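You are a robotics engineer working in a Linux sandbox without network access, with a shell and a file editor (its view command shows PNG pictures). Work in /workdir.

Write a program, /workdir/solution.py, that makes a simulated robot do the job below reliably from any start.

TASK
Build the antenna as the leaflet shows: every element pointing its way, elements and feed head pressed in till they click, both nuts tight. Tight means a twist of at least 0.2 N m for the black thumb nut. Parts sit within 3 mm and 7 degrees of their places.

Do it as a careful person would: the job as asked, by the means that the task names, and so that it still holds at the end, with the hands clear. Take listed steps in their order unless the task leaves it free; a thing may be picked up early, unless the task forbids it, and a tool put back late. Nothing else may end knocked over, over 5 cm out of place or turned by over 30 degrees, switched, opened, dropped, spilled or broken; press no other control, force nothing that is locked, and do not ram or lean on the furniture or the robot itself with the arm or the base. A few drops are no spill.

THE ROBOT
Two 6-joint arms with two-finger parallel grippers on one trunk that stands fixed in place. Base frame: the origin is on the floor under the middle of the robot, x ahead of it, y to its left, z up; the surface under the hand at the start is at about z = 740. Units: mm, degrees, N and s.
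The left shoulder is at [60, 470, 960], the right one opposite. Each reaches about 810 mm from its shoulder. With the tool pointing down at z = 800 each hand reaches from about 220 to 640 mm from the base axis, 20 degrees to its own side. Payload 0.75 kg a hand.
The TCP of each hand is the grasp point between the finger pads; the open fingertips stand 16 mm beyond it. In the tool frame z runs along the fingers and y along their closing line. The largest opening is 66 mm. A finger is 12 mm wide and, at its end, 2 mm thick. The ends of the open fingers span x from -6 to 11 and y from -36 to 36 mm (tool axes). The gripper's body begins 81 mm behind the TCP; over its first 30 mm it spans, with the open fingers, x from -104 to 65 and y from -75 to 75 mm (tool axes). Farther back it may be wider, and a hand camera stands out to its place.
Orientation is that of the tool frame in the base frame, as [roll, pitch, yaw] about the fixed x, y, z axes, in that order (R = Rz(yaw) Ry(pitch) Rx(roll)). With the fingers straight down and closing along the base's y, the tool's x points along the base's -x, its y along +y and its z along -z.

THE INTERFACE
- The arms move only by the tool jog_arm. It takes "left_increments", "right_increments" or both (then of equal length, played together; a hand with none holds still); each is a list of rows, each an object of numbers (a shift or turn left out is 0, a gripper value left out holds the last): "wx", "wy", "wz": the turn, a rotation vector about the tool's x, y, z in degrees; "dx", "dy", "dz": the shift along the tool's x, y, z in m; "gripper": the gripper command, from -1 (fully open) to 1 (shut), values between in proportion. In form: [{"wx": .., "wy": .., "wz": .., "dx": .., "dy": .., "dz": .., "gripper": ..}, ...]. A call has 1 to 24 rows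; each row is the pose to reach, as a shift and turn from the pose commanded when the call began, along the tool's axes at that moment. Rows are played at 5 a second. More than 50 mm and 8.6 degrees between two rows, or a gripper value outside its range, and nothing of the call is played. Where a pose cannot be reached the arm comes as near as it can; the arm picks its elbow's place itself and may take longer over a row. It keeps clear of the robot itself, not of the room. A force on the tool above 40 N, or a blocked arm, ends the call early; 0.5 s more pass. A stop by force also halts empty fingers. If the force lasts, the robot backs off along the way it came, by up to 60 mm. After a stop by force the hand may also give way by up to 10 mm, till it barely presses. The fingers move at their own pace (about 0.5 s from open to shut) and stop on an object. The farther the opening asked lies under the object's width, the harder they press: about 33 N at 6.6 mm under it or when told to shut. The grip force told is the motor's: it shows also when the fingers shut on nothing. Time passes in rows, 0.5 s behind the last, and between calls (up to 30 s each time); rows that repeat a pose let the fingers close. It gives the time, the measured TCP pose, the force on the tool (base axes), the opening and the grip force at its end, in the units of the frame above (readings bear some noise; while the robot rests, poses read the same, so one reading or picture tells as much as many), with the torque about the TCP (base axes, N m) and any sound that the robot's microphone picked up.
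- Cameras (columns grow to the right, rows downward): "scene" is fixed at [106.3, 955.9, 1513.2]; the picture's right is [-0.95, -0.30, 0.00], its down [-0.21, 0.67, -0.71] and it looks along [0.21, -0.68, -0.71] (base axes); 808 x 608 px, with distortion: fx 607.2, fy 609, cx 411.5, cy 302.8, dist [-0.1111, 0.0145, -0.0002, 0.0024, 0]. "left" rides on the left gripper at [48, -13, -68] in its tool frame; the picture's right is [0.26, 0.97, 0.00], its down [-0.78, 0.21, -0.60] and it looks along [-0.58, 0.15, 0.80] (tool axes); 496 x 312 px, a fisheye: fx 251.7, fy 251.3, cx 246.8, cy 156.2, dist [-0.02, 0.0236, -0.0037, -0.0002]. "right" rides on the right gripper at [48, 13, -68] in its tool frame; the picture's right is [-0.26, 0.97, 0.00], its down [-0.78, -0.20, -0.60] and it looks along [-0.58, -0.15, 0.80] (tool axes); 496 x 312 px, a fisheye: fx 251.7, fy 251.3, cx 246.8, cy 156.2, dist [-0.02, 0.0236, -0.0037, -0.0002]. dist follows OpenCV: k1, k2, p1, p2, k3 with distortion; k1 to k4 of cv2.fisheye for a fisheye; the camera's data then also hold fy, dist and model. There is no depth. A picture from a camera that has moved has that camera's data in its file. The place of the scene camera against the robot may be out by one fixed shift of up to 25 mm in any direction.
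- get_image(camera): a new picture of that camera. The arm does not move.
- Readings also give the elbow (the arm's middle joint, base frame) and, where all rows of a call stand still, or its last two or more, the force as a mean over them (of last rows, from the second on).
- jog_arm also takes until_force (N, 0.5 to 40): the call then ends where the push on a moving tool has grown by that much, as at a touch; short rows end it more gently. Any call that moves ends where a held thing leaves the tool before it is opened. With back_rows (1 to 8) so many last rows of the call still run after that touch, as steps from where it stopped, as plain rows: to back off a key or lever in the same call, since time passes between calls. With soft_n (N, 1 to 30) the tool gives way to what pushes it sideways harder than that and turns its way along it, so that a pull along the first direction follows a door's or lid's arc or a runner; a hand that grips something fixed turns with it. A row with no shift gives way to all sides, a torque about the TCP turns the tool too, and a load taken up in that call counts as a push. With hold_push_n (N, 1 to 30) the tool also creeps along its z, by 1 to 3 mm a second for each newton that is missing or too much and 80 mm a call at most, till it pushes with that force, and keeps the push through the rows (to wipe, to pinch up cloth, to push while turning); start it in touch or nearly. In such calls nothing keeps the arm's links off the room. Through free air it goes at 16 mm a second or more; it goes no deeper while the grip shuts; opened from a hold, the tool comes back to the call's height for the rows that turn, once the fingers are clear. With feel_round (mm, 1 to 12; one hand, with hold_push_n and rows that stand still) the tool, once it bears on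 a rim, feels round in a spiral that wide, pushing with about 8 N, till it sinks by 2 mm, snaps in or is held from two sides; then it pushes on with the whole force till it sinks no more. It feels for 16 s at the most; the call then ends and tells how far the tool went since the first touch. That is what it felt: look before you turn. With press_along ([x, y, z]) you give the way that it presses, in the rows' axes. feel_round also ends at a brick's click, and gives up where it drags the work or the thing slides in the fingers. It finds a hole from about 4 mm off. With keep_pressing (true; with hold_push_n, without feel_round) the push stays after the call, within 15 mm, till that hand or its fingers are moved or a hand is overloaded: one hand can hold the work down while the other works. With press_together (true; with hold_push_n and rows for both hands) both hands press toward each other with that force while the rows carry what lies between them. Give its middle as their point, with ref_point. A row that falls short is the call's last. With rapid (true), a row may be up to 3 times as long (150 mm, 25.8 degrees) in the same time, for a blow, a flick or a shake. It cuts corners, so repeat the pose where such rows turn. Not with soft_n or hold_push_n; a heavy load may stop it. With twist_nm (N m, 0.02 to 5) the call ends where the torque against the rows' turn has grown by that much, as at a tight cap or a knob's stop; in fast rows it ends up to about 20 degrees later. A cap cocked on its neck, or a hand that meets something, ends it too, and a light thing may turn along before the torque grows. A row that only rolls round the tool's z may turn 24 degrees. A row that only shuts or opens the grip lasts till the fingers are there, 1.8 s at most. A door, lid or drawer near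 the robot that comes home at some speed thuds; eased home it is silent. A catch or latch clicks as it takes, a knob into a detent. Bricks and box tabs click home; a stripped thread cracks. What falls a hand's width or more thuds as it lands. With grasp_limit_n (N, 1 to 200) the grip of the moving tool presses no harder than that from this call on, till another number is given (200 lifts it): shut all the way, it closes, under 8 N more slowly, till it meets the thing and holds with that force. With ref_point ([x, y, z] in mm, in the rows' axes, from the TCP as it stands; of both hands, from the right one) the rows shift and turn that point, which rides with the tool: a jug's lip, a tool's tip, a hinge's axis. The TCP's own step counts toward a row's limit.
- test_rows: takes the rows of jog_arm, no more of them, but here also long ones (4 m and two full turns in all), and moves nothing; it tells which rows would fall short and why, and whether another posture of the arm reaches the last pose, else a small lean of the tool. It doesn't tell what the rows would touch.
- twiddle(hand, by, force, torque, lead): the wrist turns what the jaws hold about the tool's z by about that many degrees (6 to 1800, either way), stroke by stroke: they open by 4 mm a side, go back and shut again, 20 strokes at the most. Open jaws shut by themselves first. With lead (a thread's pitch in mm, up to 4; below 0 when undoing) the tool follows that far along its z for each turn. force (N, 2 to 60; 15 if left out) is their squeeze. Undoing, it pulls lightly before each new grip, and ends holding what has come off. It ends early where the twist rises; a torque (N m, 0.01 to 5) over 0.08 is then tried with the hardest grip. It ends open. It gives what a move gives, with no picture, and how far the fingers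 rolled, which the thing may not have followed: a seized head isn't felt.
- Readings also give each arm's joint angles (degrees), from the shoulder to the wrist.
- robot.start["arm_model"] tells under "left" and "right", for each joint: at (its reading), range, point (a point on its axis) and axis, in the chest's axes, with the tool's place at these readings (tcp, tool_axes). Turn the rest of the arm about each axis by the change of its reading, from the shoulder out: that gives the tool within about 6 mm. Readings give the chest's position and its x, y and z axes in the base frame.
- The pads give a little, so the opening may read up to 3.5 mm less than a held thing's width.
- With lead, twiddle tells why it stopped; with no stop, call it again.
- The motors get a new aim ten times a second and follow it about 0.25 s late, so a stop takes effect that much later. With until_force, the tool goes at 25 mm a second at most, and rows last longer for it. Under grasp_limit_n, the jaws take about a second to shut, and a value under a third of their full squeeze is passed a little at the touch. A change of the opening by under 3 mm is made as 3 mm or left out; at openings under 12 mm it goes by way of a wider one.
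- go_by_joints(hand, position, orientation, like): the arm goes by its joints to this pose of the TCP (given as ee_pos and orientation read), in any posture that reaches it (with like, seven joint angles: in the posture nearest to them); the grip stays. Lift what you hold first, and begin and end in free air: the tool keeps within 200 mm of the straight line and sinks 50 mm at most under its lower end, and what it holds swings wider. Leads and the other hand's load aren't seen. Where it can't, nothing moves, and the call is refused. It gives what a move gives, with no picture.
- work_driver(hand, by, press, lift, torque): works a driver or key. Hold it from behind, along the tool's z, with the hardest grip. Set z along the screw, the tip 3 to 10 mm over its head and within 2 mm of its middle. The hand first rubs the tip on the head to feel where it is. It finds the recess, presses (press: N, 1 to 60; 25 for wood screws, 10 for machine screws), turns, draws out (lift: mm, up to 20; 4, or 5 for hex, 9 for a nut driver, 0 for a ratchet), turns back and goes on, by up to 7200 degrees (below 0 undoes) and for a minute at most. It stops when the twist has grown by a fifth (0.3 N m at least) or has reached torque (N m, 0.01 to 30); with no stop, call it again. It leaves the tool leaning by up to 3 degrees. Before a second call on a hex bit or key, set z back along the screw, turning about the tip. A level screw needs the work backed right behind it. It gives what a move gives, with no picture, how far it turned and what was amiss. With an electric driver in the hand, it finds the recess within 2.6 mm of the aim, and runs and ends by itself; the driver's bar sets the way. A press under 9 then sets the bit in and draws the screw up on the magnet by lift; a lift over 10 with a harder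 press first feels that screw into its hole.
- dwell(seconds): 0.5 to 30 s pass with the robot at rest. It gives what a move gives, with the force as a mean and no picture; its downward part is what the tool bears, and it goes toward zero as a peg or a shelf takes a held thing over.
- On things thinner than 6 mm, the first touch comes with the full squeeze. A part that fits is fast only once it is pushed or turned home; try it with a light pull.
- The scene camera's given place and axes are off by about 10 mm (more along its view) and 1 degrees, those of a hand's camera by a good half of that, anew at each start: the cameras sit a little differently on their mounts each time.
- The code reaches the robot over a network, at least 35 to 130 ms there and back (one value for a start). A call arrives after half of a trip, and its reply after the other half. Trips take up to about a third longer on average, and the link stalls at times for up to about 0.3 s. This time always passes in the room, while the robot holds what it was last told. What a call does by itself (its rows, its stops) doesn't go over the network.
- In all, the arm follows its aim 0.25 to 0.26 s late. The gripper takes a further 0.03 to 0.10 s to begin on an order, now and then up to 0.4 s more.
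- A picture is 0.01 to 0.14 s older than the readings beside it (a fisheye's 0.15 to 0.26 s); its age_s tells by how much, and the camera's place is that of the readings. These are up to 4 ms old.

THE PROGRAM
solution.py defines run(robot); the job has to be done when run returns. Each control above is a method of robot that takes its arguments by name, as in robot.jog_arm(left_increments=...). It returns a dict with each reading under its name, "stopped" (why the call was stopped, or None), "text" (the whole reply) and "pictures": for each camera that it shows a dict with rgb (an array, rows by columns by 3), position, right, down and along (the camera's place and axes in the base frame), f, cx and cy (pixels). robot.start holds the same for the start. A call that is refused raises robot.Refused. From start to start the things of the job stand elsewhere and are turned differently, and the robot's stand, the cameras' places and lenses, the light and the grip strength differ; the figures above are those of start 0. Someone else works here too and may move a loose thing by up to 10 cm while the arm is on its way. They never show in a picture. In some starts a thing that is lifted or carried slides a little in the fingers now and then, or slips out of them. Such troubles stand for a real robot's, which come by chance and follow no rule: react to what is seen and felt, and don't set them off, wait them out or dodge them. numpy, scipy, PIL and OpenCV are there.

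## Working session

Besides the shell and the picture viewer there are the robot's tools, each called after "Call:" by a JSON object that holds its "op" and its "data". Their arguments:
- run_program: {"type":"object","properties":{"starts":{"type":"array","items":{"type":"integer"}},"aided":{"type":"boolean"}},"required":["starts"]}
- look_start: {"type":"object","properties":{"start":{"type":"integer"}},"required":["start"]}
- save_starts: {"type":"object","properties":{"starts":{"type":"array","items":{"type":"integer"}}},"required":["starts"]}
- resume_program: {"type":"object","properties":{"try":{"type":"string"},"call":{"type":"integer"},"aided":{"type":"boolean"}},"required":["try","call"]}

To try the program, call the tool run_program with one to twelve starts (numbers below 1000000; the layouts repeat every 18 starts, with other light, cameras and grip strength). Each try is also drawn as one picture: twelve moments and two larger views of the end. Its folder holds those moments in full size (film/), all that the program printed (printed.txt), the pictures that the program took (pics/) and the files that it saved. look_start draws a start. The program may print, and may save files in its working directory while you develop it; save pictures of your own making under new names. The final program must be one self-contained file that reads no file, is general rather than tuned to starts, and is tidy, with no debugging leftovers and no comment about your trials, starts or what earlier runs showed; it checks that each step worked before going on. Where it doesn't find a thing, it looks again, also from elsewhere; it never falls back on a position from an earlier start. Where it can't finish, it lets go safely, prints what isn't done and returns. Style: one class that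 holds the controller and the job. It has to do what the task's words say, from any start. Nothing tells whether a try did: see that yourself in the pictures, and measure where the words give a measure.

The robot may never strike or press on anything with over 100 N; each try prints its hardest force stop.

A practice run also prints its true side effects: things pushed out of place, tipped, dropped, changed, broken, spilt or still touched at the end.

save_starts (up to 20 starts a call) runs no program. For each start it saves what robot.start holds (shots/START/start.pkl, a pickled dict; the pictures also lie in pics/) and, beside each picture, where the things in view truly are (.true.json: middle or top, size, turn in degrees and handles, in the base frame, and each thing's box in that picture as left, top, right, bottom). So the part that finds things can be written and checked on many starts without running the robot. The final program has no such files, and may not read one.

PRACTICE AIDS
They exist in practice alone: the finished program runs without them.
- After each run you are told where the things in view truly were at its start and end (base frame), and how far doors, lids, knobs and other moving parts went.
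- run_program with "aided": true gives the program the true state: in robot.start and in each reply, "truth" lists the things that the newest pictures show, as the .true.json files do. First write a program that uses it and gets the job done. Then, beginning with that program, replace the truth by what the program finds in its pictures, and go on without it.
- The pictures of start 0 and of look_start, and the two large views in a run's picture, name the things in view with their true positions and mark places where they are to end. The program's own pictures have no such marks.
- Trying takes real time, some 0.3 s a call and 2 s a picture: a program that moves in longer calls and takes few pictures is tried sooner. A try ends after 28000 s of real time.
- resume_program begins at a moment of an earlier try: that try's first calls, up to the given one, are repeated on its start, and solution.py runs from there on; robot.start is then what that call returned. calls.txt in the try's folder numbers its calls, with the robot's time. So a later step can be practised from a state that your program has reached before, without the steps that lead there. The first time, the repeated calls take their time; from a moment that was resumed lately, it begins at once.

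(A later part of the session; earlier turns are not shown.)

```bash
cd /workdir/dev; export OMP_NUM_THREADS=1; a=$(grep -n "red element slipped" ../runs/044_start113/notes.txt | head -1 | cut -d: -f1); sed -n "$((a-6)),$((a+50))p" ../runs/044_start113/notes.txt | grep -v "trace" | cut -c1-200
```

```text
  v122 confirm True [-0.7, -0.1, -0.8, -0.0, 0.0, 0.6] head -0.1 flat 0.84/132 free 0.84 last 0.84/132
  v123 confirm True [1.3, 1.1, 0.6, -0.0, 0.2, -0.4] head -0.3 flat 0.84/292 free 0.84 last 0.92/158
  #1095 grip right 6.7 moved [-0.0, -0.1, 0.2, -0.0, 0.0, -0.1]
 #1096 route red element3 8.1 r w8 p[43.2, 2.3, 0.6] z[0.27, 0.93, 0.25] y[0.0, -0.3, 1.0] l w18 p[0.0, 0.0, -3.0] z[0.0, 0.0, -1.0] y[0.0, -1.0, 0.0] 
   #1097 jog_arm stopped in row 20 (right hand): the held thing left the tool
!! the right arm was stopped: stopped in row 20 (right hand): the held thing left the tool; the commanded pose is now the measured one
!! the red element slipped out of the right hand
  search red element3 ...
  search red element3 [514.7, 159.3, 752.6, 90.0, 0.3, -157.4]
 #1156 route red element3 31.1 r w8 p[114.7, -0.3, 0.1] z[-0.71, -0.68, 0.18] y[0.0, 0.3, 1.0] l w18 p[0.0, 0.0, -3.0] z[0.0, 0.0, -1.0] y[0.0, 1.0, 0.0] 
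 #1156 route red element3 42.4 r w8 p[114.9, -0.2, 0.1] z[-0.5, -0.84, 0.22] y[0.0, -0.3, -1.0] l w18 p[0.0, 0.0, 0.0] z[-0.26, 0.0, -0.97] y[0.0, 1.0, 0.0] 
 #1156 route red element3 43.1 r w8 p[114.7, -0.3, 0.1] z[-0.71, -0.68, 0.18] y[0.0, 0.3, 1.0] l w18 p[0.0, 0.0, -3.0] z[0.0, 0.0, -1.0] y[0.0, 1.0, 0.0] 
  v142 confirm False [-0.4, -0.4, -0.8, 90.0, -0.2, 0.4] head 4.2 flat 0.77/57 free 0.83 last 0.77/57
 #1159 route red element3 31.7 r w8 p[114.7, 0.1, 0.3] z[-0.71, 0.18, 0.68] y[0.0, 1.0, -0.3] l w18 p[0.0, 0.0, 0.0] z[-0.26, 0.0, -0.97] y[0.0, 1.0, 0.0] 
 #1159 route red element3 43.7 r w8 p[114.7, 0.1, 0.3] z[-0.71, 0.18, 0.68] y[0.0, 1.0, -0.3] l w18 p[0.0, 0.0, 0.0] z[-0.26, 0.0, -0.97] y[0.0, 1.0, 0.0] 
  v143 confirm False [-0.2, 0.1, -0.6, -90.0, -0.2, -0.2] head 3.7 flat 0.84/58 free 0.83 last 0.84/58
 #1162 route red element3 43.6 r w8 p[114.7, -0.3, 0.1] z[-0.71, -0.68, 0.18] y[0.0, 0.3, 1.0] l w18 p[0.0, 0.0, -3.0] z[0.0, 0.0, -1.0] y[0.0, 1.0, 0.0] 
  v144 confirm True [0.2, -0.3, -0.4, 0.0, -0.1, 0.1] head 3.4 flat 0.82/62 free 0.83 last 0.82/62
  v145 confirm True [-0.0, 0.0, 0.3, -0.0, 0.1, 0.0] head 3.4 flat 0.78/125 free 0.79 last 0.83/62
  #1172 grip right 6.5 moved [0.7, 1.0, -0.2, -0.1, -0.0, -0.3]
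!! the right arm was stopped: it fell short
   #1174 jog_arm stopped in row 5 (right hand): the arm was blocked
!! the right arm was stopped: stopped in row 5 (right hand): the arm was blocked; the commanded pose is now the measured one
 #1174 route red element3 9.8 r w8 p[114.6, 0.5, -0.1] z[-0.71, -0.68, 0.18] y[0.0, 0.3, 1.0] l w18 p[0.0, 0.0, -3.0] z[0.0, 0.0, -1.0] y[0.0, 1.0, 0.0] 
!! the right arm finds no free way
!! the right arm was stopped: it fell short
 #1175 route red element3 10.9 r w8 p[114.6, 0.5, -0.1] z[-0.71, -0.68, 0.18] y[0.0, 0.3, 1.0] l w18 p[0.0, 0.0, -3.0] z[0.0, 0.0, -1.0] y[0.0, -1.0, 0.0] 
!! the right arm finds no free way
!! the right arm was stopped: it fell short
 #1176 route red element3 12.1 r w8 p[114.6, 0.5, -0.1] z[-0.71, -0.68, 0.18] y[0.0, 0.3, 1.0] l w18 p[0.0, 0.0, 0.0] z[0.5, 0.0, -0.87] y[0.0, -1.0, 0.0] 
!! the right arm finds no free way
   #1177 jog_arm stopped in row 4 (right hand): the arm was blocked (hand on something outside)
!! the right arm was stopped: stopped in row 4 (right hand): the arm was blocked (hand on something outside); the commanded pose is now the measured one
 #1177 route red element3 12.8 r w8 p[114.6, 0.5, -0.1] z[-0.71, -0.68, 0.18] y[0.0, 0.3, 1.0] l w18 p[0.0, 0.0, -3.0] z[0.0, 0.0, -1.0] y[0.0, 1.0, 0.0] 
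!! the right arm finds no free way
   #1178 jog_arm stopped in row 9 (right hand): the held thing left the tool
!! the right arm was stopped: stopped in row 9 (right hand): the held thing left the tool; the commanded pose is now the measured one
 #1178 route red element3 13.9 r w8 p[114.6, 0.5, -0.1] z[-0.71, -0.68, 0.18] y[0.0, 0.3, 1.0] l w18 p[0.0, 0.0, 0.0] z[-0.5, 0.0, -0.87] y[0.0, -1.0, -0.0] 
!! the red element slipped out of the right hand
  search red element3 ...
  search red element3 [419.9, 157.8, 757.9, -180.0, -1.5, -123.4]
 #1191 route red element3 25.0 r w8 p[88.5, -0.7, 2.5] z[-0.5, -0.22, 0.84] y[0.0, -1.0, -0.3] l w18 p[0.0, 0.0, 0.0] z[-0.5, 0.0, -0.87] y[0.0, 1.0, 0.0] 
  v149 confirm True [0.1, -0.9, 0.8, -0.0, 1.5, 1.0] head 8.7 flat 0.79/147 free 0.79 last 0.80/147
  v150 confirm True [0.1, 0.1, -0.1, 0.0, -0.5, -0.3] head 8.8 flat 0.80/236 free 0.80 last 0.85/89
  #1203 grip right 6.5 moved [0.5, 0.8, 0.5, -0.2, 0.1, -0.2]
   lift [-15. -21.  47.]
 #1206 route red element3 14.9 r w8 p[88.8, -0.5, 1.9] z[-0.5, -0.22, 0.83] y[0.0, -1.0, -0.3] l w18 p[0.0, 0.0, 0.0] z[-0.5, 0.0, -0.87] y[0.0, 1.0, 0.0] 
  v151 load other [0.1, -0.3, -1.3, 1.6, -0.8, 0.7] sc 0.78/113 
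  #1223 grip left 16.7 moved [0.2, -0.0, 0.1, -0.0, 0.0, 0.0]
 #1227 route red element3 3.9 l w18 p[-0.8, 0.0, 0.4] z[-0.5, 0.0, -0.87] y[0.0, 1.0, 0.0] 
  v152 load own [0.2, 0.0, -0.2, -0.0, 0.0, 0.3] sc 0.85/31 
   site [0.5, 0.1, -0.2, -0.0, -0.0, 0.0] sc 0.95/225
  v153 load own [0.0, 0.0, -0.1, -0.0, 0.0, 0.3] sc 0.87/31 
   site [0.5, 0.1, -0.1, -0.0, -0.0, 0.0] sc 0.95/259
   #1240 jog_arm hold_p=12 feel_r=3 the left went: [0.1, -0.2, -11.7] | heard: snap | stopped in row 5 (left hand): sank
   feel [0.3, -0.2, 15.2, 0.1, 0.0, -0.1] -> [-0.3, 0.2, -1.1, 0.6, 0.7, -0.1] True 16.7
   press held calls 0 [-0.1 -0.   0.1] SNAP 
```

```bash
cd /workdir; ls; ls src dev | head -100; grep -n "fell short" -B25 -A10 src/h_ctl.py
```

```text
cache
dev
pics
runs
shots
solution.py
src
start0
v
dev:
__pycache__
bf.py
build.py
c1.py
c2.py
collect.py
dbg.py
devrun.py
dry.py
dry2.py
e1.pkl
e1.py
e2.py
e3.py
ed.py
ex10.py
ex11.py
ex12.py
ex13.py
ex14.py
ex8.py
ex9.py
exa.py
exb.py
f1.py
f2.py
f3.py
fh.py
fo.py
g1.py
hv.py
hv2.py
j1.py
j2.py
j3.py
k1.py
k2.py
k3.py
kdry.py
kid.py
kin.py
ld.py
ld2.py
lg.py
main.py
mont.py
ms.py
mv.py
n1.py
nf.py
nt.sh
o2.py
off.py
ortho.py
oth.py
p1.py
plat.py
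presses.py
q1.py
r1.py
r2.py
rc.py
redo.py
redo2.py
resume.txt
rig.py
s1.py
s2.py
s3.py
s49.py
sl.py
sp.py
sp2.py
sp3.py
sp4.py
stop.txt
sub.py
sur.py
sv.py
t1.py
t2.py
t3.py
t4.py
t5.py
t6.py
t7.py
t8.py
tl.py
vis0.py
vv.py
w1.py
why.py
x.py
zm.py

src:
a_geo.py
b_shape.py
c_models.py
69-        except self.robot.Refused as refusal:
70-            raise RuntimeError(f'a move of the {arm.name} arm was refused: {refusal}') from refusal
71-
72-    def follow(self, arm, path, opening=None, extra=0., **until):
73-        """Leads the joints through true angles, one set a row, aiming each ahead by as much as friction holds it back.
74-        until: what is to end the move early. Tells whether that came about."""
75-        reached, lead, aims = arm.readings, np.clip(arm.lead, -FRICTION, FRICTION), [arm.readings + arm.lead]
76-        for target in path - joint_errors(arm.side, path, arm.errors):
77-            moving = abs(target - reached) > .02
78-            lead, reached = np.where(moving, np.sign(target - reached) * FRICTION, lead), np.where(moving, target, reached)
79-            aims.append(reached + lead * (1 + extra))
80-        poses = links(arm.side, aims - SAG)[-1]
81-        far, turned = gap(poses[:-1], poses[1:])
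82-        counts = np.maximum(far / 44, turned / 7.8).astype(int) + 1
83-        aims = np.vstack([aims[0], *[np.linspace(a, b, n + 1)[1:] for a, b, n in zip(aims, aims[1:], counts)], aims[-1]])
84-        poses = links(arm.side, aims - SAG)[-1]
85-        for first in range(0, len(poses) - 1, 24):
86-            last = min(first + 24, len(poses) - 1)
87-            stopped = self.jog(arm, to_step(inv(poses[first]) @ poses[first + 1:last + 1]), opening, **until)['stopped']
88-            far, turned = gap(arm.tool, poses[last])
89-            if stopped or not until and (far > 40 or turned > 9):
90-                pressing = not stopped and norm(self.reply[arm.name + '_contact_force']) > 18
91-                arm.lead = aims[last] - arm.readings if pressing else SAG
92-                if until:
93-                    return True
94:                raise RuntimeError(f'the {arm.name} arm was stopped: {stopped or "it fell short"}')
95-        arm.lead = lead
96-        return False
97-
98-    def bear(self, arm, path, forces, **until):
99-        """Follows a path while the hand bears straight down on something with some forces, one a row."""
100-        path = path - np.outer(forces, give(arm.side, arm.joints))
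101-        stopped = self.follow(arm, path, **until)
102-        arm.lead = arm.lead + (path[-1] - arm.joints) * (not stopped)
103-        return stopped
104-
```

```bash
cd /workdir; cat src/i_look.py
```

```text
    # ------------------------------------------------------------ looking

    def screens(self, *apart):
        """The known things, as what may hide others."""
        return [(thing.shape, thing.pose, .5) for thing in self.things if thing.pose is not None and thing not in apart]

    def pose_view(self, view):
        """Gives a view its camera's place and its finger mask, by the present calibration."""
        arm = self.arms[view.side < 0]
        view.pose = grip_pose(arm.side, view.readings, arm.errors) @ to_pose(arm.errors[9:]) @ arm.mount
        if arm.gain is not None:
            if view.opening not in arm.masks:
                arm.masks[view.opening] = finger_mask(view, arm.mount, view.opening)
            view.gain, view.mask = arm.gain, arm.masks[view.opening]
        return view

    def look(self, arm):
        self.read(self.robot.dwell(seconds=.5))
        view = make_view(self.robot.get_image(camera=arm.name)['pictures'][arm.name])
        view.side, view.readings, view.opening = arm.side, arm.readings, round(arm.opening)
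        return self.pose_view(view)

    def vantage(self, arm, target, reach, like, *apart):
        """A pose of the hand, turned much as like is, from which its camera sees a point at that reach; and its cost."""
        yaw, pitch, roll, stretch = (axis.ravel() for axis in np.meshgrid(
            (0, -20, 20, -45, 45, -90, 90, -135, 135, 180), (0, -15, 15, -30, 30), (0, -15, 15, -30, 30), (1, 1.25, 1.6)))
        aims = apply(arm.mount, np.outer(reach * stretch, unit(np.array([0, -.3, 1]))))
        poses = move(*target) @ turn('y', pitch) @ turn('x', roll) @ turn('z', yaw) @ placed(like, 0) @ move(*-aims.T)
        costs = abs(yaw) / 40 + np.hypot(pitch, roll) / 15 + 8 * (stretch - 1) + strain(arm.side, poses)
        points = self.surroundings(arm, hands=False)
        screens = [(shape, inv(pose)) for shape, pose, _ in self.screens(arm.load, *apart)]

        def trouble(index):
            eye = apply(poses[index], arm.mount[:3, 3])
            hidden = any(entry(shape, apply(local, eye), apply(local, [target]))[0] < .93 for shape, local in screens)
            return crowding(self.room(arm, poses[index], points), 14, 16) + 3 * hidden
        cost, index = cheapest(costs, trouble, 150)
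        return cost, None if index is None else poses[index]

    def look_at(self, arms, target, reach, like, *apart):
        """A view of a point by whichever of the arms has the best one, in a list that is empty if none has any."""
        options = [(*self.vantage(arm, target, reach, like, *apart), arm) for arm in arms]
        _, pose, arm = min(options, key=lambda option: option[0] + 3 * (option[2].load is not None) + option[2].parked)
        if pose is None:
            return []
        self.park(self.other(arm))
        self.travel(arm, pose, None if arm.load else OPEN)
        return [self.look(arm)]

    def sight_boom(self, view):
        """Finds the lower boom in a view and takes that into the calibration."""
        arm, boom = self.arms[view.side < 0], self.boom
        reach = 40 if not arm.sightings else 24 if len(arm.sightings) < 4 else 12
        result = seek(self.pose_view(view), boom.shape, boom.pose, reach, [10, 10, 10, 3, 3, 3])
        if result.score > .45 and result.count > 110:
            root = np.linalg.cholesky(result.knowledge + 1e-6 * np.eye(6)).T
            arm.sightings.append((view.readings, inv(view.pose) @ result.pose, root))
            boom.pose = calibrate(self.arms, boom.pose)

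    def seat_camera(self, arm, views):
        """Finds how a camera sits on its hand, from what stays the same in its views: the open fingers."""
        still = Record(**vars(views[0]))
        still.image, still.gain = (np.median([getattr(view, name) for view in views], 0).astype(np.float32)
                                   for name in ('image', 'gain'))
        still.pose = arm.mount
        mount, score = find_mount(still, arm.opening)
        if score > .6:
            arm.mount, arm.gain, arm.masks = mount, still.gain, {}
        return score > .6

    def find_lower_boom(self):
        """Looks along the bench from above until the views agree on where the colour bands of the lower boom show.
        Its stand is toward the back, while the upper boom, which looks much the same, may lie before it."""
        left, views, finds = self.arms[0], [], []
        for x, y, yaw in ((380, 200, 0), (450, 330, 0), (450, 180, 0), (380, 360, 0), (420, 80, 20), (420, 460, 0), (300, 260, -20)):
            self.travel(left, move(x, y, TABLE + 250) @ turn('z', yaw) @ DOWN, OPEN)
            views.append(self.look(left))
            pose, bands = band_pose(views[-1:], BOOM_TOP, lambda poses: poses[:, 1, 1] > .95)
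            finds.append((max(0, bands + min(0, pose[0, 3] - 420) / 8), pose))
            support = [own / 10 + sum(score for score, other in finds if gap(pose, other)[0] < 70) for own, pose in finds]
            if len(views) > 2 and max(support) > 9:
                self.boom.pose = finds[np.argmax(support)][1]
                return views
        raise RuntimeError('the lower boom is not to be seen')

    def calibrate_arms(self):
        """Shows the lower boom to each hand's camera from several sides, and learns how arms and cameras are off."""
        for arm in self.arms:
            arm.errors, arm.sightings = USUAL_ERRORS, []
        self.park(self.arms[1])
        views = self.find_lower_boom()
        slants = ((0, 0, 0, 250), (0, 15, 25, 200), (70, 0, -15, 210), (165, 25, 0, 240), (-65, -10, 0, 210), (-15, -30, 0, 200),
                  (0, -10, -30, 200))
        for arm, places in zip(self.arms, ((150, 230, 200, 150, 70, 110, 60), (250, 270, 240, 260, 290, 230, 280))):
            for attempt in range(3):
                for place, (yaw, pitch, roll, reach) in zip(places, slants):
                    like = turn('y', pitch) @ turn('x', roll * arm.side * -1) @ turn('z', yaw * arm.side + 20 * attempt) @ DOWN
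                    views += self.look_at([arm], apply(self.boom.pose, (0, -place, 0)), reach + 25, like)
                own = [view for view in views if view.side == arm.side]
                arm.sightings = []
                if self.seat_camera(arm, own):
                    for view in own:
                        self.sight_boom(view)
                if len(arm.sightings) >= 5:
                    break
            else:
                raise RuntimeError(f'the {arm.name} camera does not make out the lower boom')
        return views

    def stations(self, yaw=0.):
        """Views that cover the bench, one after the other."""
        for row, y in enumerate(np.linspace(BENCH[1][1] - 90, BENCH[1][0] + 90, 7)):
            for x in (-150, 90)[::1 if row % 2 else -1]:
                target = apply(self.boom.pose, (x, y, FLOOR))
                yield from self.look_at(self.arms, target, 320, turn('z', yaw) @ DOWN)

    def find_fixtures(self, views):
        """Finds the leaflet, the racks, the trays and the like, to keep clear of them."""
        self.add('stand', stand(), 'white', self.boom.pose)
        self.add('base plate', base_plate(), 'black', self.boom.pose)
        screens, area = self.screens(), BENCH + self.boom.pose[:2, 3:]
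        board = leaflet()
        plan = plan_view(views, [(area[0, 1] - 160, area[0, 1] + 40), area[1]], TABLE, screens)
        guess = outline_poses(plan, board, np.arange(-15, 15, .5), 1)[0]
        near = nearest_views(views, apply(guess, (20, 0, 30)), [], 6)
        self.add('leaflet', board, 'many', fit(near, board, guess, [8, 8, .1, .1, 10, 2], screens, (8, 5, 3, 2)).pose)
        self.detect(views, [True])
        screens, upper = self.screens(), next(thing for thing in self.things if thing.kind == 'upper boom')
        plans = {height: plan_view(views, area, TABLE + height, screens) for height in (8, 20)}
        for kind, (shape, paint, height, count) in fixtures().items():
            guesses = outline_poses(plans[8 if height < 10 else 20], shape, np.arange(-45, 45, 2.), count + 5)
            if kind == 'rest' and upper.pose is not None:
                guesses += [frame(apply(upper.pose, upper.shape.middle + [0, y, 0]), (0, 0, 1), np.cross(upper.pose[:3, 1], (0, 0, 1)))
                            for y in range(-60, 61, 8)]
            finds, top = [], shape.cloud[shape.cloud[:, 2] > -.1]
            for guess in guesses:
                near = nearest_views(views, guess[:3, 3], [], 5)
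                result = fit(near, shape, placed(guess, (*guess[:2, 3], TABLE + height)), [4, 4, 1, .3, .3, 3], screens)
                shares = paint_share(near, apply(result.pose, top), paint, screens)
                finds += [result] * int(result.score > .3 and (shares > .6).sum() > (shares < .2).sum())
            taken = []
            for result in sorted(finds, key=merit, reverse=True):
                if len(taken) < count and self.vacant(apply(result.pose, top[::20]), taken).all():
                    taken.append(self.add(kind, shape, paint, result.pose))

    def vacant(self, points, others=None):
        """Which points lie over the bench, before the leaflet and outside some things (all known ones unless told)."""
        flat = points.reshape(-1, 3)
        local = apply(inv(self.boom.pose), flat)[:, :2]
        free = ((local > np.array(BENCH)[:, 0]) & (local < np.array(BENCH)[:, 1])).all(1)
        for thing in self.things:
            if thing.kind == 'leaflet':
                local = apply(inv(thing.pose), flat)
                free &= (local[:, 0] < 0) | (abs(local[:, 1]) > 220)
            elif thing.pose is not None and free.any() and (others is None or thing in others):
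                free[free] = distance(thing.shape, apply(inv(thing.pose), flat[free])) > 3
        return free.reshape(points.shape[:-1])

    def candidates(self, views, thing, highest):
        """Fits of a part at all the places in the views where it might be."""
        def masks(*paints):
            return [(other.shape, other.pose, 1.5) for other in self.things
                    if other.pose is not None and (other.paint in paints or other.kind == 'element')]
        screens = self.screens()
        if thing.kind == 'upper boom':
            pose = band_pose(views, TABLE + 25, lambda poses: self.vacant(apply(poses, thing.shape.middle + [0, 0, 8])),
                             masks('many'))[0]
            near = nearest_views(views, apply(pose, thing.shape.middle), [], 6)
            return [best_fit(near, thing.shape, pose @ thing.alike, [6, 6, 6, 3, 8, 3], screens, 6)]
        points = meeting_points(views, thing.paint, masks('many', thing.paint), self.vacant, highest)
        if thing.paint == 'white':
            points += meeting_points(views, 'bright white', masks('many'), self.vacant, highest)
            points += [apply(other.pose, (0, 0, 11)) for other in self.things if other.kind == 'holder']
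        if thing.last_seen is not None:
            points += [self.target(step)[:3, 3] for step in self.steps if step.begun and not step.done and step.kind == thing.kind]
        return [find_part(views, thing, point, screens) for index, point in enumerate(points)
                if all(norm(point - earlier) > 4 for earlier in points[:index])]

    def missing(self):
        return [thing for thing in self.things if thing.pose is None]

    def detect(self, views, sizes=(True, False), highest=62):
        """Looks in the views for the parts whose places are not known. The large one and the best fits are dealt out first."""
        for large in sizes:
            sorts = {(thing.kind, thing.paint): thing for thing in self.missing() if (thing.kind == 'upper boom') == large}
            finds = [(result, sort) for sort, thing in sorts.items() for result in self.candidates(views, thing, highest)]
            for result, sort in sorted(finds, key=lambda find: -find[0].score * find[0].count / (find[0].count + 10)):
                thing = next((thing for thing in self.missing() if (thing.kind, thing.paint) == sort), None)
                needed = .42 if result.pose[2, 3] < TABLE + 45 else .55
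                if thing and result.score > needed and result.count > 20 and self.vacant(apply(result.pose, (7, 0, 0))):
                    near = nearest_views(views, apply(result.pose, thing.shape.middle), [], 5)
                    screens = screens_before(near, apply(result.pose, thing.shape.cloud), self.screens())
                    thing.pose = self.resting_fit(near, thing, result.pose, screens).pose

    def bedded(self, thing, pose, near=6):
        """A part's pose, set down onto what the part lies on if that is near."""
        points = apply(pose, thing.shape.cloud)
        drop = points[:, 2].min() - TABLE
        if thing.kind == 'upper boom' and drop > 4:     # its rest hardly shows under it
            drop -= 8
        for other in self.things:
            if other.kind in ('tray', 'rest', 'rack', 'holder', 'base plate'):
                top = headroom(other.shape, other.pose) + TABLE + np.ptp(other.shape.corners[:, 2])
                over = distance(other.shape, apply(inv(other.pose), points * [1, 1, 0] + [0, 0, top - 2])) < -1
                drop = (points[over, 2] - top).min(initial=drop)
        return move(z=-drop) @ pose if abs(drop) < near else pose

    def resting_fit(self, views, thing, rough, screens):
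        """Refines a pose of a part that lies on something: flat on a face, unless the views clearly say otherwise."""
        size, middle = np.ptp(thing.shape.corners, axis=0), apply(rough, thing.shape.middle)
        along = rough[:3, size.argmax()] * (size.max() > 50)
        faces = np.vstack([rough[:3, :3].T, -rough[:3, :3].T])
        swing = np.cross(faces[faces[:, 2].argmax()], unit([0, 0, 1] - along * along[2]))
        flat = placed(to_pose(np.r_[0, 0, 0, unit(swing) * np.degrees(np.arcsin(norm(swing)))]), middle) @ move(*-middle) @ rough
        about = frame(middle, (0, 0, 1), along + [1e-3, 0, 0])
        flat, free = (fit(views, thing.shape, self.bedded(thing, pose), [4, 4, 1, *tilts, 6], screens, (4, 2, 1.5), pose, about)
                      for pose, tilts in ((flat, (.3, 3 if along.any() else .3)), (rough, (4, 4))))
        return clearly_best(flat, free)

    def survey(self):
        views, more = self.calibrate_arms(), list(self.stations())
        for view in more:
            self.sight_boom(view)
        views = [self.pose_view(view) for view in views + more]
        self.read(self.reply)
        if all(thing.kind != 'leaflet' for thing in self.things):
            self.find_fixtures(views)
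        self.detect(views)
        for yaw in (70, -70):
            if self.missing():
                views += self.stations(yaw)
                self.detect(views)

    @staticmethod
    def lose(thing):
        if thing.pose is not None:
            thing.last_seen, thing.pose, thing.plainness = apply(thing.pose, thing.shape.middle), None, 0.

    def revise(self, views):
        """Forgets the places of those loose parts that the views speak against."""
        for thing in self.things:
            if thing.loose and thing.pose is not None and not self.holder(thing):
                screens = self.screens(thing)
                near = nearest_views(views, apply(thing.pose, thing.shape.middle), screens, 3)
                result = fit(near, thing.shape, thing.pose, [2] * 6, screens, (4, 2, 1.5))
                if result.count > 40 and result.score < .3:
                    self.lose(thing)

    def search(self, thing, views=()):
        """Looks for a part: in the views at hand, round the place where it was, and then all over the bench."""
        def more_views():
            for yaw, pitch, roll in ((0, 0, 0), (20, -20, 20), (-60, 10, -20), (170, 15, 10)) * (thing.last_seen is not None):
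                like = turn('y', pitch) @ turn('x', roll) @ turn('z', yaw) @ DOWN
                yield self.look_at(self.arms, np.r_[thing.last_seen[:2], TABLE + 20], 300, like)
            for yaw in (0, 70, -70):
                yield list(self.stations(yaw + 30 * thing.vain_searches))
                for other in self.things:
                    if other.loose and other.paint == thing.paint and not self.holder(other):
                        self.lose(other)
        if thing.vain_searches < 2:
            views = list(views)
            for fresh in more_views():
                views += fresh
                if len(views) > 1:
                    self.revise(views)
                    self.detect(views, highest=140)
                if thing.pose is not None:
                    return
        thing.vain_searches += 1
        raise RuntimeError(f'the {thing.paint} {thing.kind} is not to be found')

    def confirm(self, thing, views):
        """Refines the pose of a part on the bench. Tells whether it lies as was thought; if not, it is sought."""
        before = thing.pose
        screens = screens_before(views, apply(before, thing.shape.cloud), self.screens(thing))
        rough = best_fit(views, thing.shape, before @ thing.alike, [3, 3, 3, 5, 5, 5], screens, 6)
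        if rough.score < .65 and thing.kind != 'upper boom':
            rough = clearly_best(rough, find_part(views, thing, before[:3, 3], self.screens(thing)))
        if rough.score < thing.plainness - .1:      # an earlier view has shown better which side is up
            rough = best_fit(views, thing.shape, unrolled(thing, rough.pose), [3, 3, 3, 5, 5, 5], screens, 6)
        result = self.resting_fit(views, thing, rough.pose, screens)
        latest = fit(views[-1:], thing.shape, result.pose, [.5] * 6, screens, (1.5,))
        if result.score < .38 or (latest.count > 15 and latest.score < .25):
            self.lose(thing)
            self.search(thing, views[-1:])
            return False
        thing.pose, thing.plainness = result.pose, max(thing.plainness, result.score)
        far, turned = gap(before, thing.pose)
        return far < 5 and turned < 12

    def load_screens(self, arm, view):
        return self.screens(arm.load) + [(hand_shape(arm.side, round(arm.opening)), arm.pose, .5)] * (view.side != arm.side)

    def fit_load(self, arm, views, guesses):
        """The best fit, from some guesses, of the part in a hand, as either camera shows it."""
        shape, own = arm.load.shape, views[0].side == arm.side
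        spread = [2, .5, 1.2, 1, 3, 1] if own else [2, 2, 2, 5, 4, 1]
        if own and arm.load.kind == 'element':  # seen from within its plane, the bare rod misleads as to its slope
            shape, spread[4] = Record(**{**vars(shape), 'edges': shape.edges[shape.edges[:, 19] != 2]}), .7
        screens = screens_before(views, apply(guesses, shape.cloud[::9]).reshape(-1, 3), self.load_screens(arm, views[0]))
        return max((fit(views, shape, guess, spread, screens, (8, 5, 3, 2, 1.5), about=arm.pose) for guess in guesses), key=merit)

    @staticmethod
    def seat_load(arm, pose):
        """Takes note of how a part sits in a hand, and of whether that grasp will still do to mount it."""
        thing = arm.load
        thing.pose, arm.grasp['pose'] = pose, inv(pose) @ arm.pose
        far, turned = gap(thing.grasps['pose'][thing.grasps['firm']], arm.grasp['pose'])
        arm.grasp['firm'] = arm.misses < 2 and ((far < 5.5) & (turned < 14)).any()

    def measure_load(self, arm, view):
        """Finds how a part sits in a hand. Tells whether it sits as was thought; if not, it is examined.
        Each examination lowers what is asked of the view."""
        thing, own = arm.load, view.side == arm.side
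        swing = slide(view, thing.shape, thing.pose, 14, self.load_screens(arm, view))[1]
        slid = placed(thing.pose, apply(view.pose @ swing @ inv(view.pose), thing.pose[:3, 3]))
        result = clearly_best(*(self.fit_load(arm, [view], pose[None]) for pose in (thing.pose, slid)))
        astray = max(np.divide(gap(thing.pose, result.pose), (3, 5) if own else (8, 12))) / (1 + .6 * arm.examined)
        agreed = astray < 1 and result.score > (.33 if arm.examined else .35 + .2 * astray)
        if agreed:
            self.seat_load(arm, result.pose)
        elif arm.examined < 2:
            self.examine(arm)
            return False
        return True

    def examine(self, arm):
        """Shows a held part to the other hand's camera, which looks at it from two sides: it may have slid or swung
        between the pads. If it is not made out, it is laid down to be sought."""
        thing, other, views = arm.load, self.other(arm), []
        self.park(other)
        self.travel(arm, move(360, 50 * arm.side, TABLE + 215) @ turn('x', -30 * arm.side) @ DOWN)
        self.check_load(arm)
        for yaw in (20, -20):
            slant = turn('z', yaw * arm.side) @ turn('x', 50 * arm.side) @ DOWN
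            self.travel(other, placed(slant, arm.pose[:3, 3]) @ move(*-apply(other.mount, (0, -50, 190))), OPEN)
            views.append(self.look(other))
        self.park(other)
        self.check_load(arm)
        result = self.find_load(arm, views)
        if result.score < .42 or result.count < 30:
            self.empty_hands()
            self.lose(thing)
            raise RuntimeError(f'the {thing.paint} {thing.kind} did not show in the {arm.name} hand')
        aside = arm.pose[:3, 1] @ (result.pose - thing.pose)[:3, 3]     # ill seen from here, and fixed by the pads
        self.seat_load(arm, move(*-arm.pose[:3, 1] * aside * (abs(aside) < 4)) @ result.pose)
        arm.examined += 1

    def find_load(self, arm, views):
        """The best fit of a held part in the other hand's views, which are first set right by the fingers that hold it."""
        thing, fingers = arm.load, make_shape([(finger_solid(side, arm.opening, (0, 53)), 'black') for side in (1, -1)])
        seen = fit(views, fingers, arm.pose, [3, 3, 3, .3, .3, .3], [(thing.shape, thing.pose, .5)], (10, 6, 3, 2, 1.5)).pose
        for view in views:
            view.pose = arm.pose @ inv(seen) @ view.pose
        result, screens = self.fit_load(arm, views, thing.pose @ thing.alike), self.load_screens(arm, views[0])
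        if result.score < .7:
            poses = slipped_poses(views, thing, arm.pose @ move(z=-4), screens)
            result = clearly_best(result, self.fit_load(arm, views, (poses[:, None] @ thing.alike).reshape(-1, 4, 4)))
        if result.score < .55 and thing.kind != 'upper boom':
            result = clearly_best(result, find_part(views, thing, result.pose[:3, 3], screens))
        likely = self.fit_load(arm, views, unrolled(thing, result.pose))
        return likely if thing.kind == 'upper boom' else clearly_best(likely, result)

    def site(self, view, step):
        """Where a step's place on the antenna appears to lie in a view."""
        base, goal = step.base, step.base.pose @ step.place
        result = fit([view], base.shape, base.pose, [2, 2, 1, .5, .5, .6], self.screens(base), (6, 4, 2, 1.5), about=goal)
        return result.pose @ step.place if result.score > .35 else goal
```

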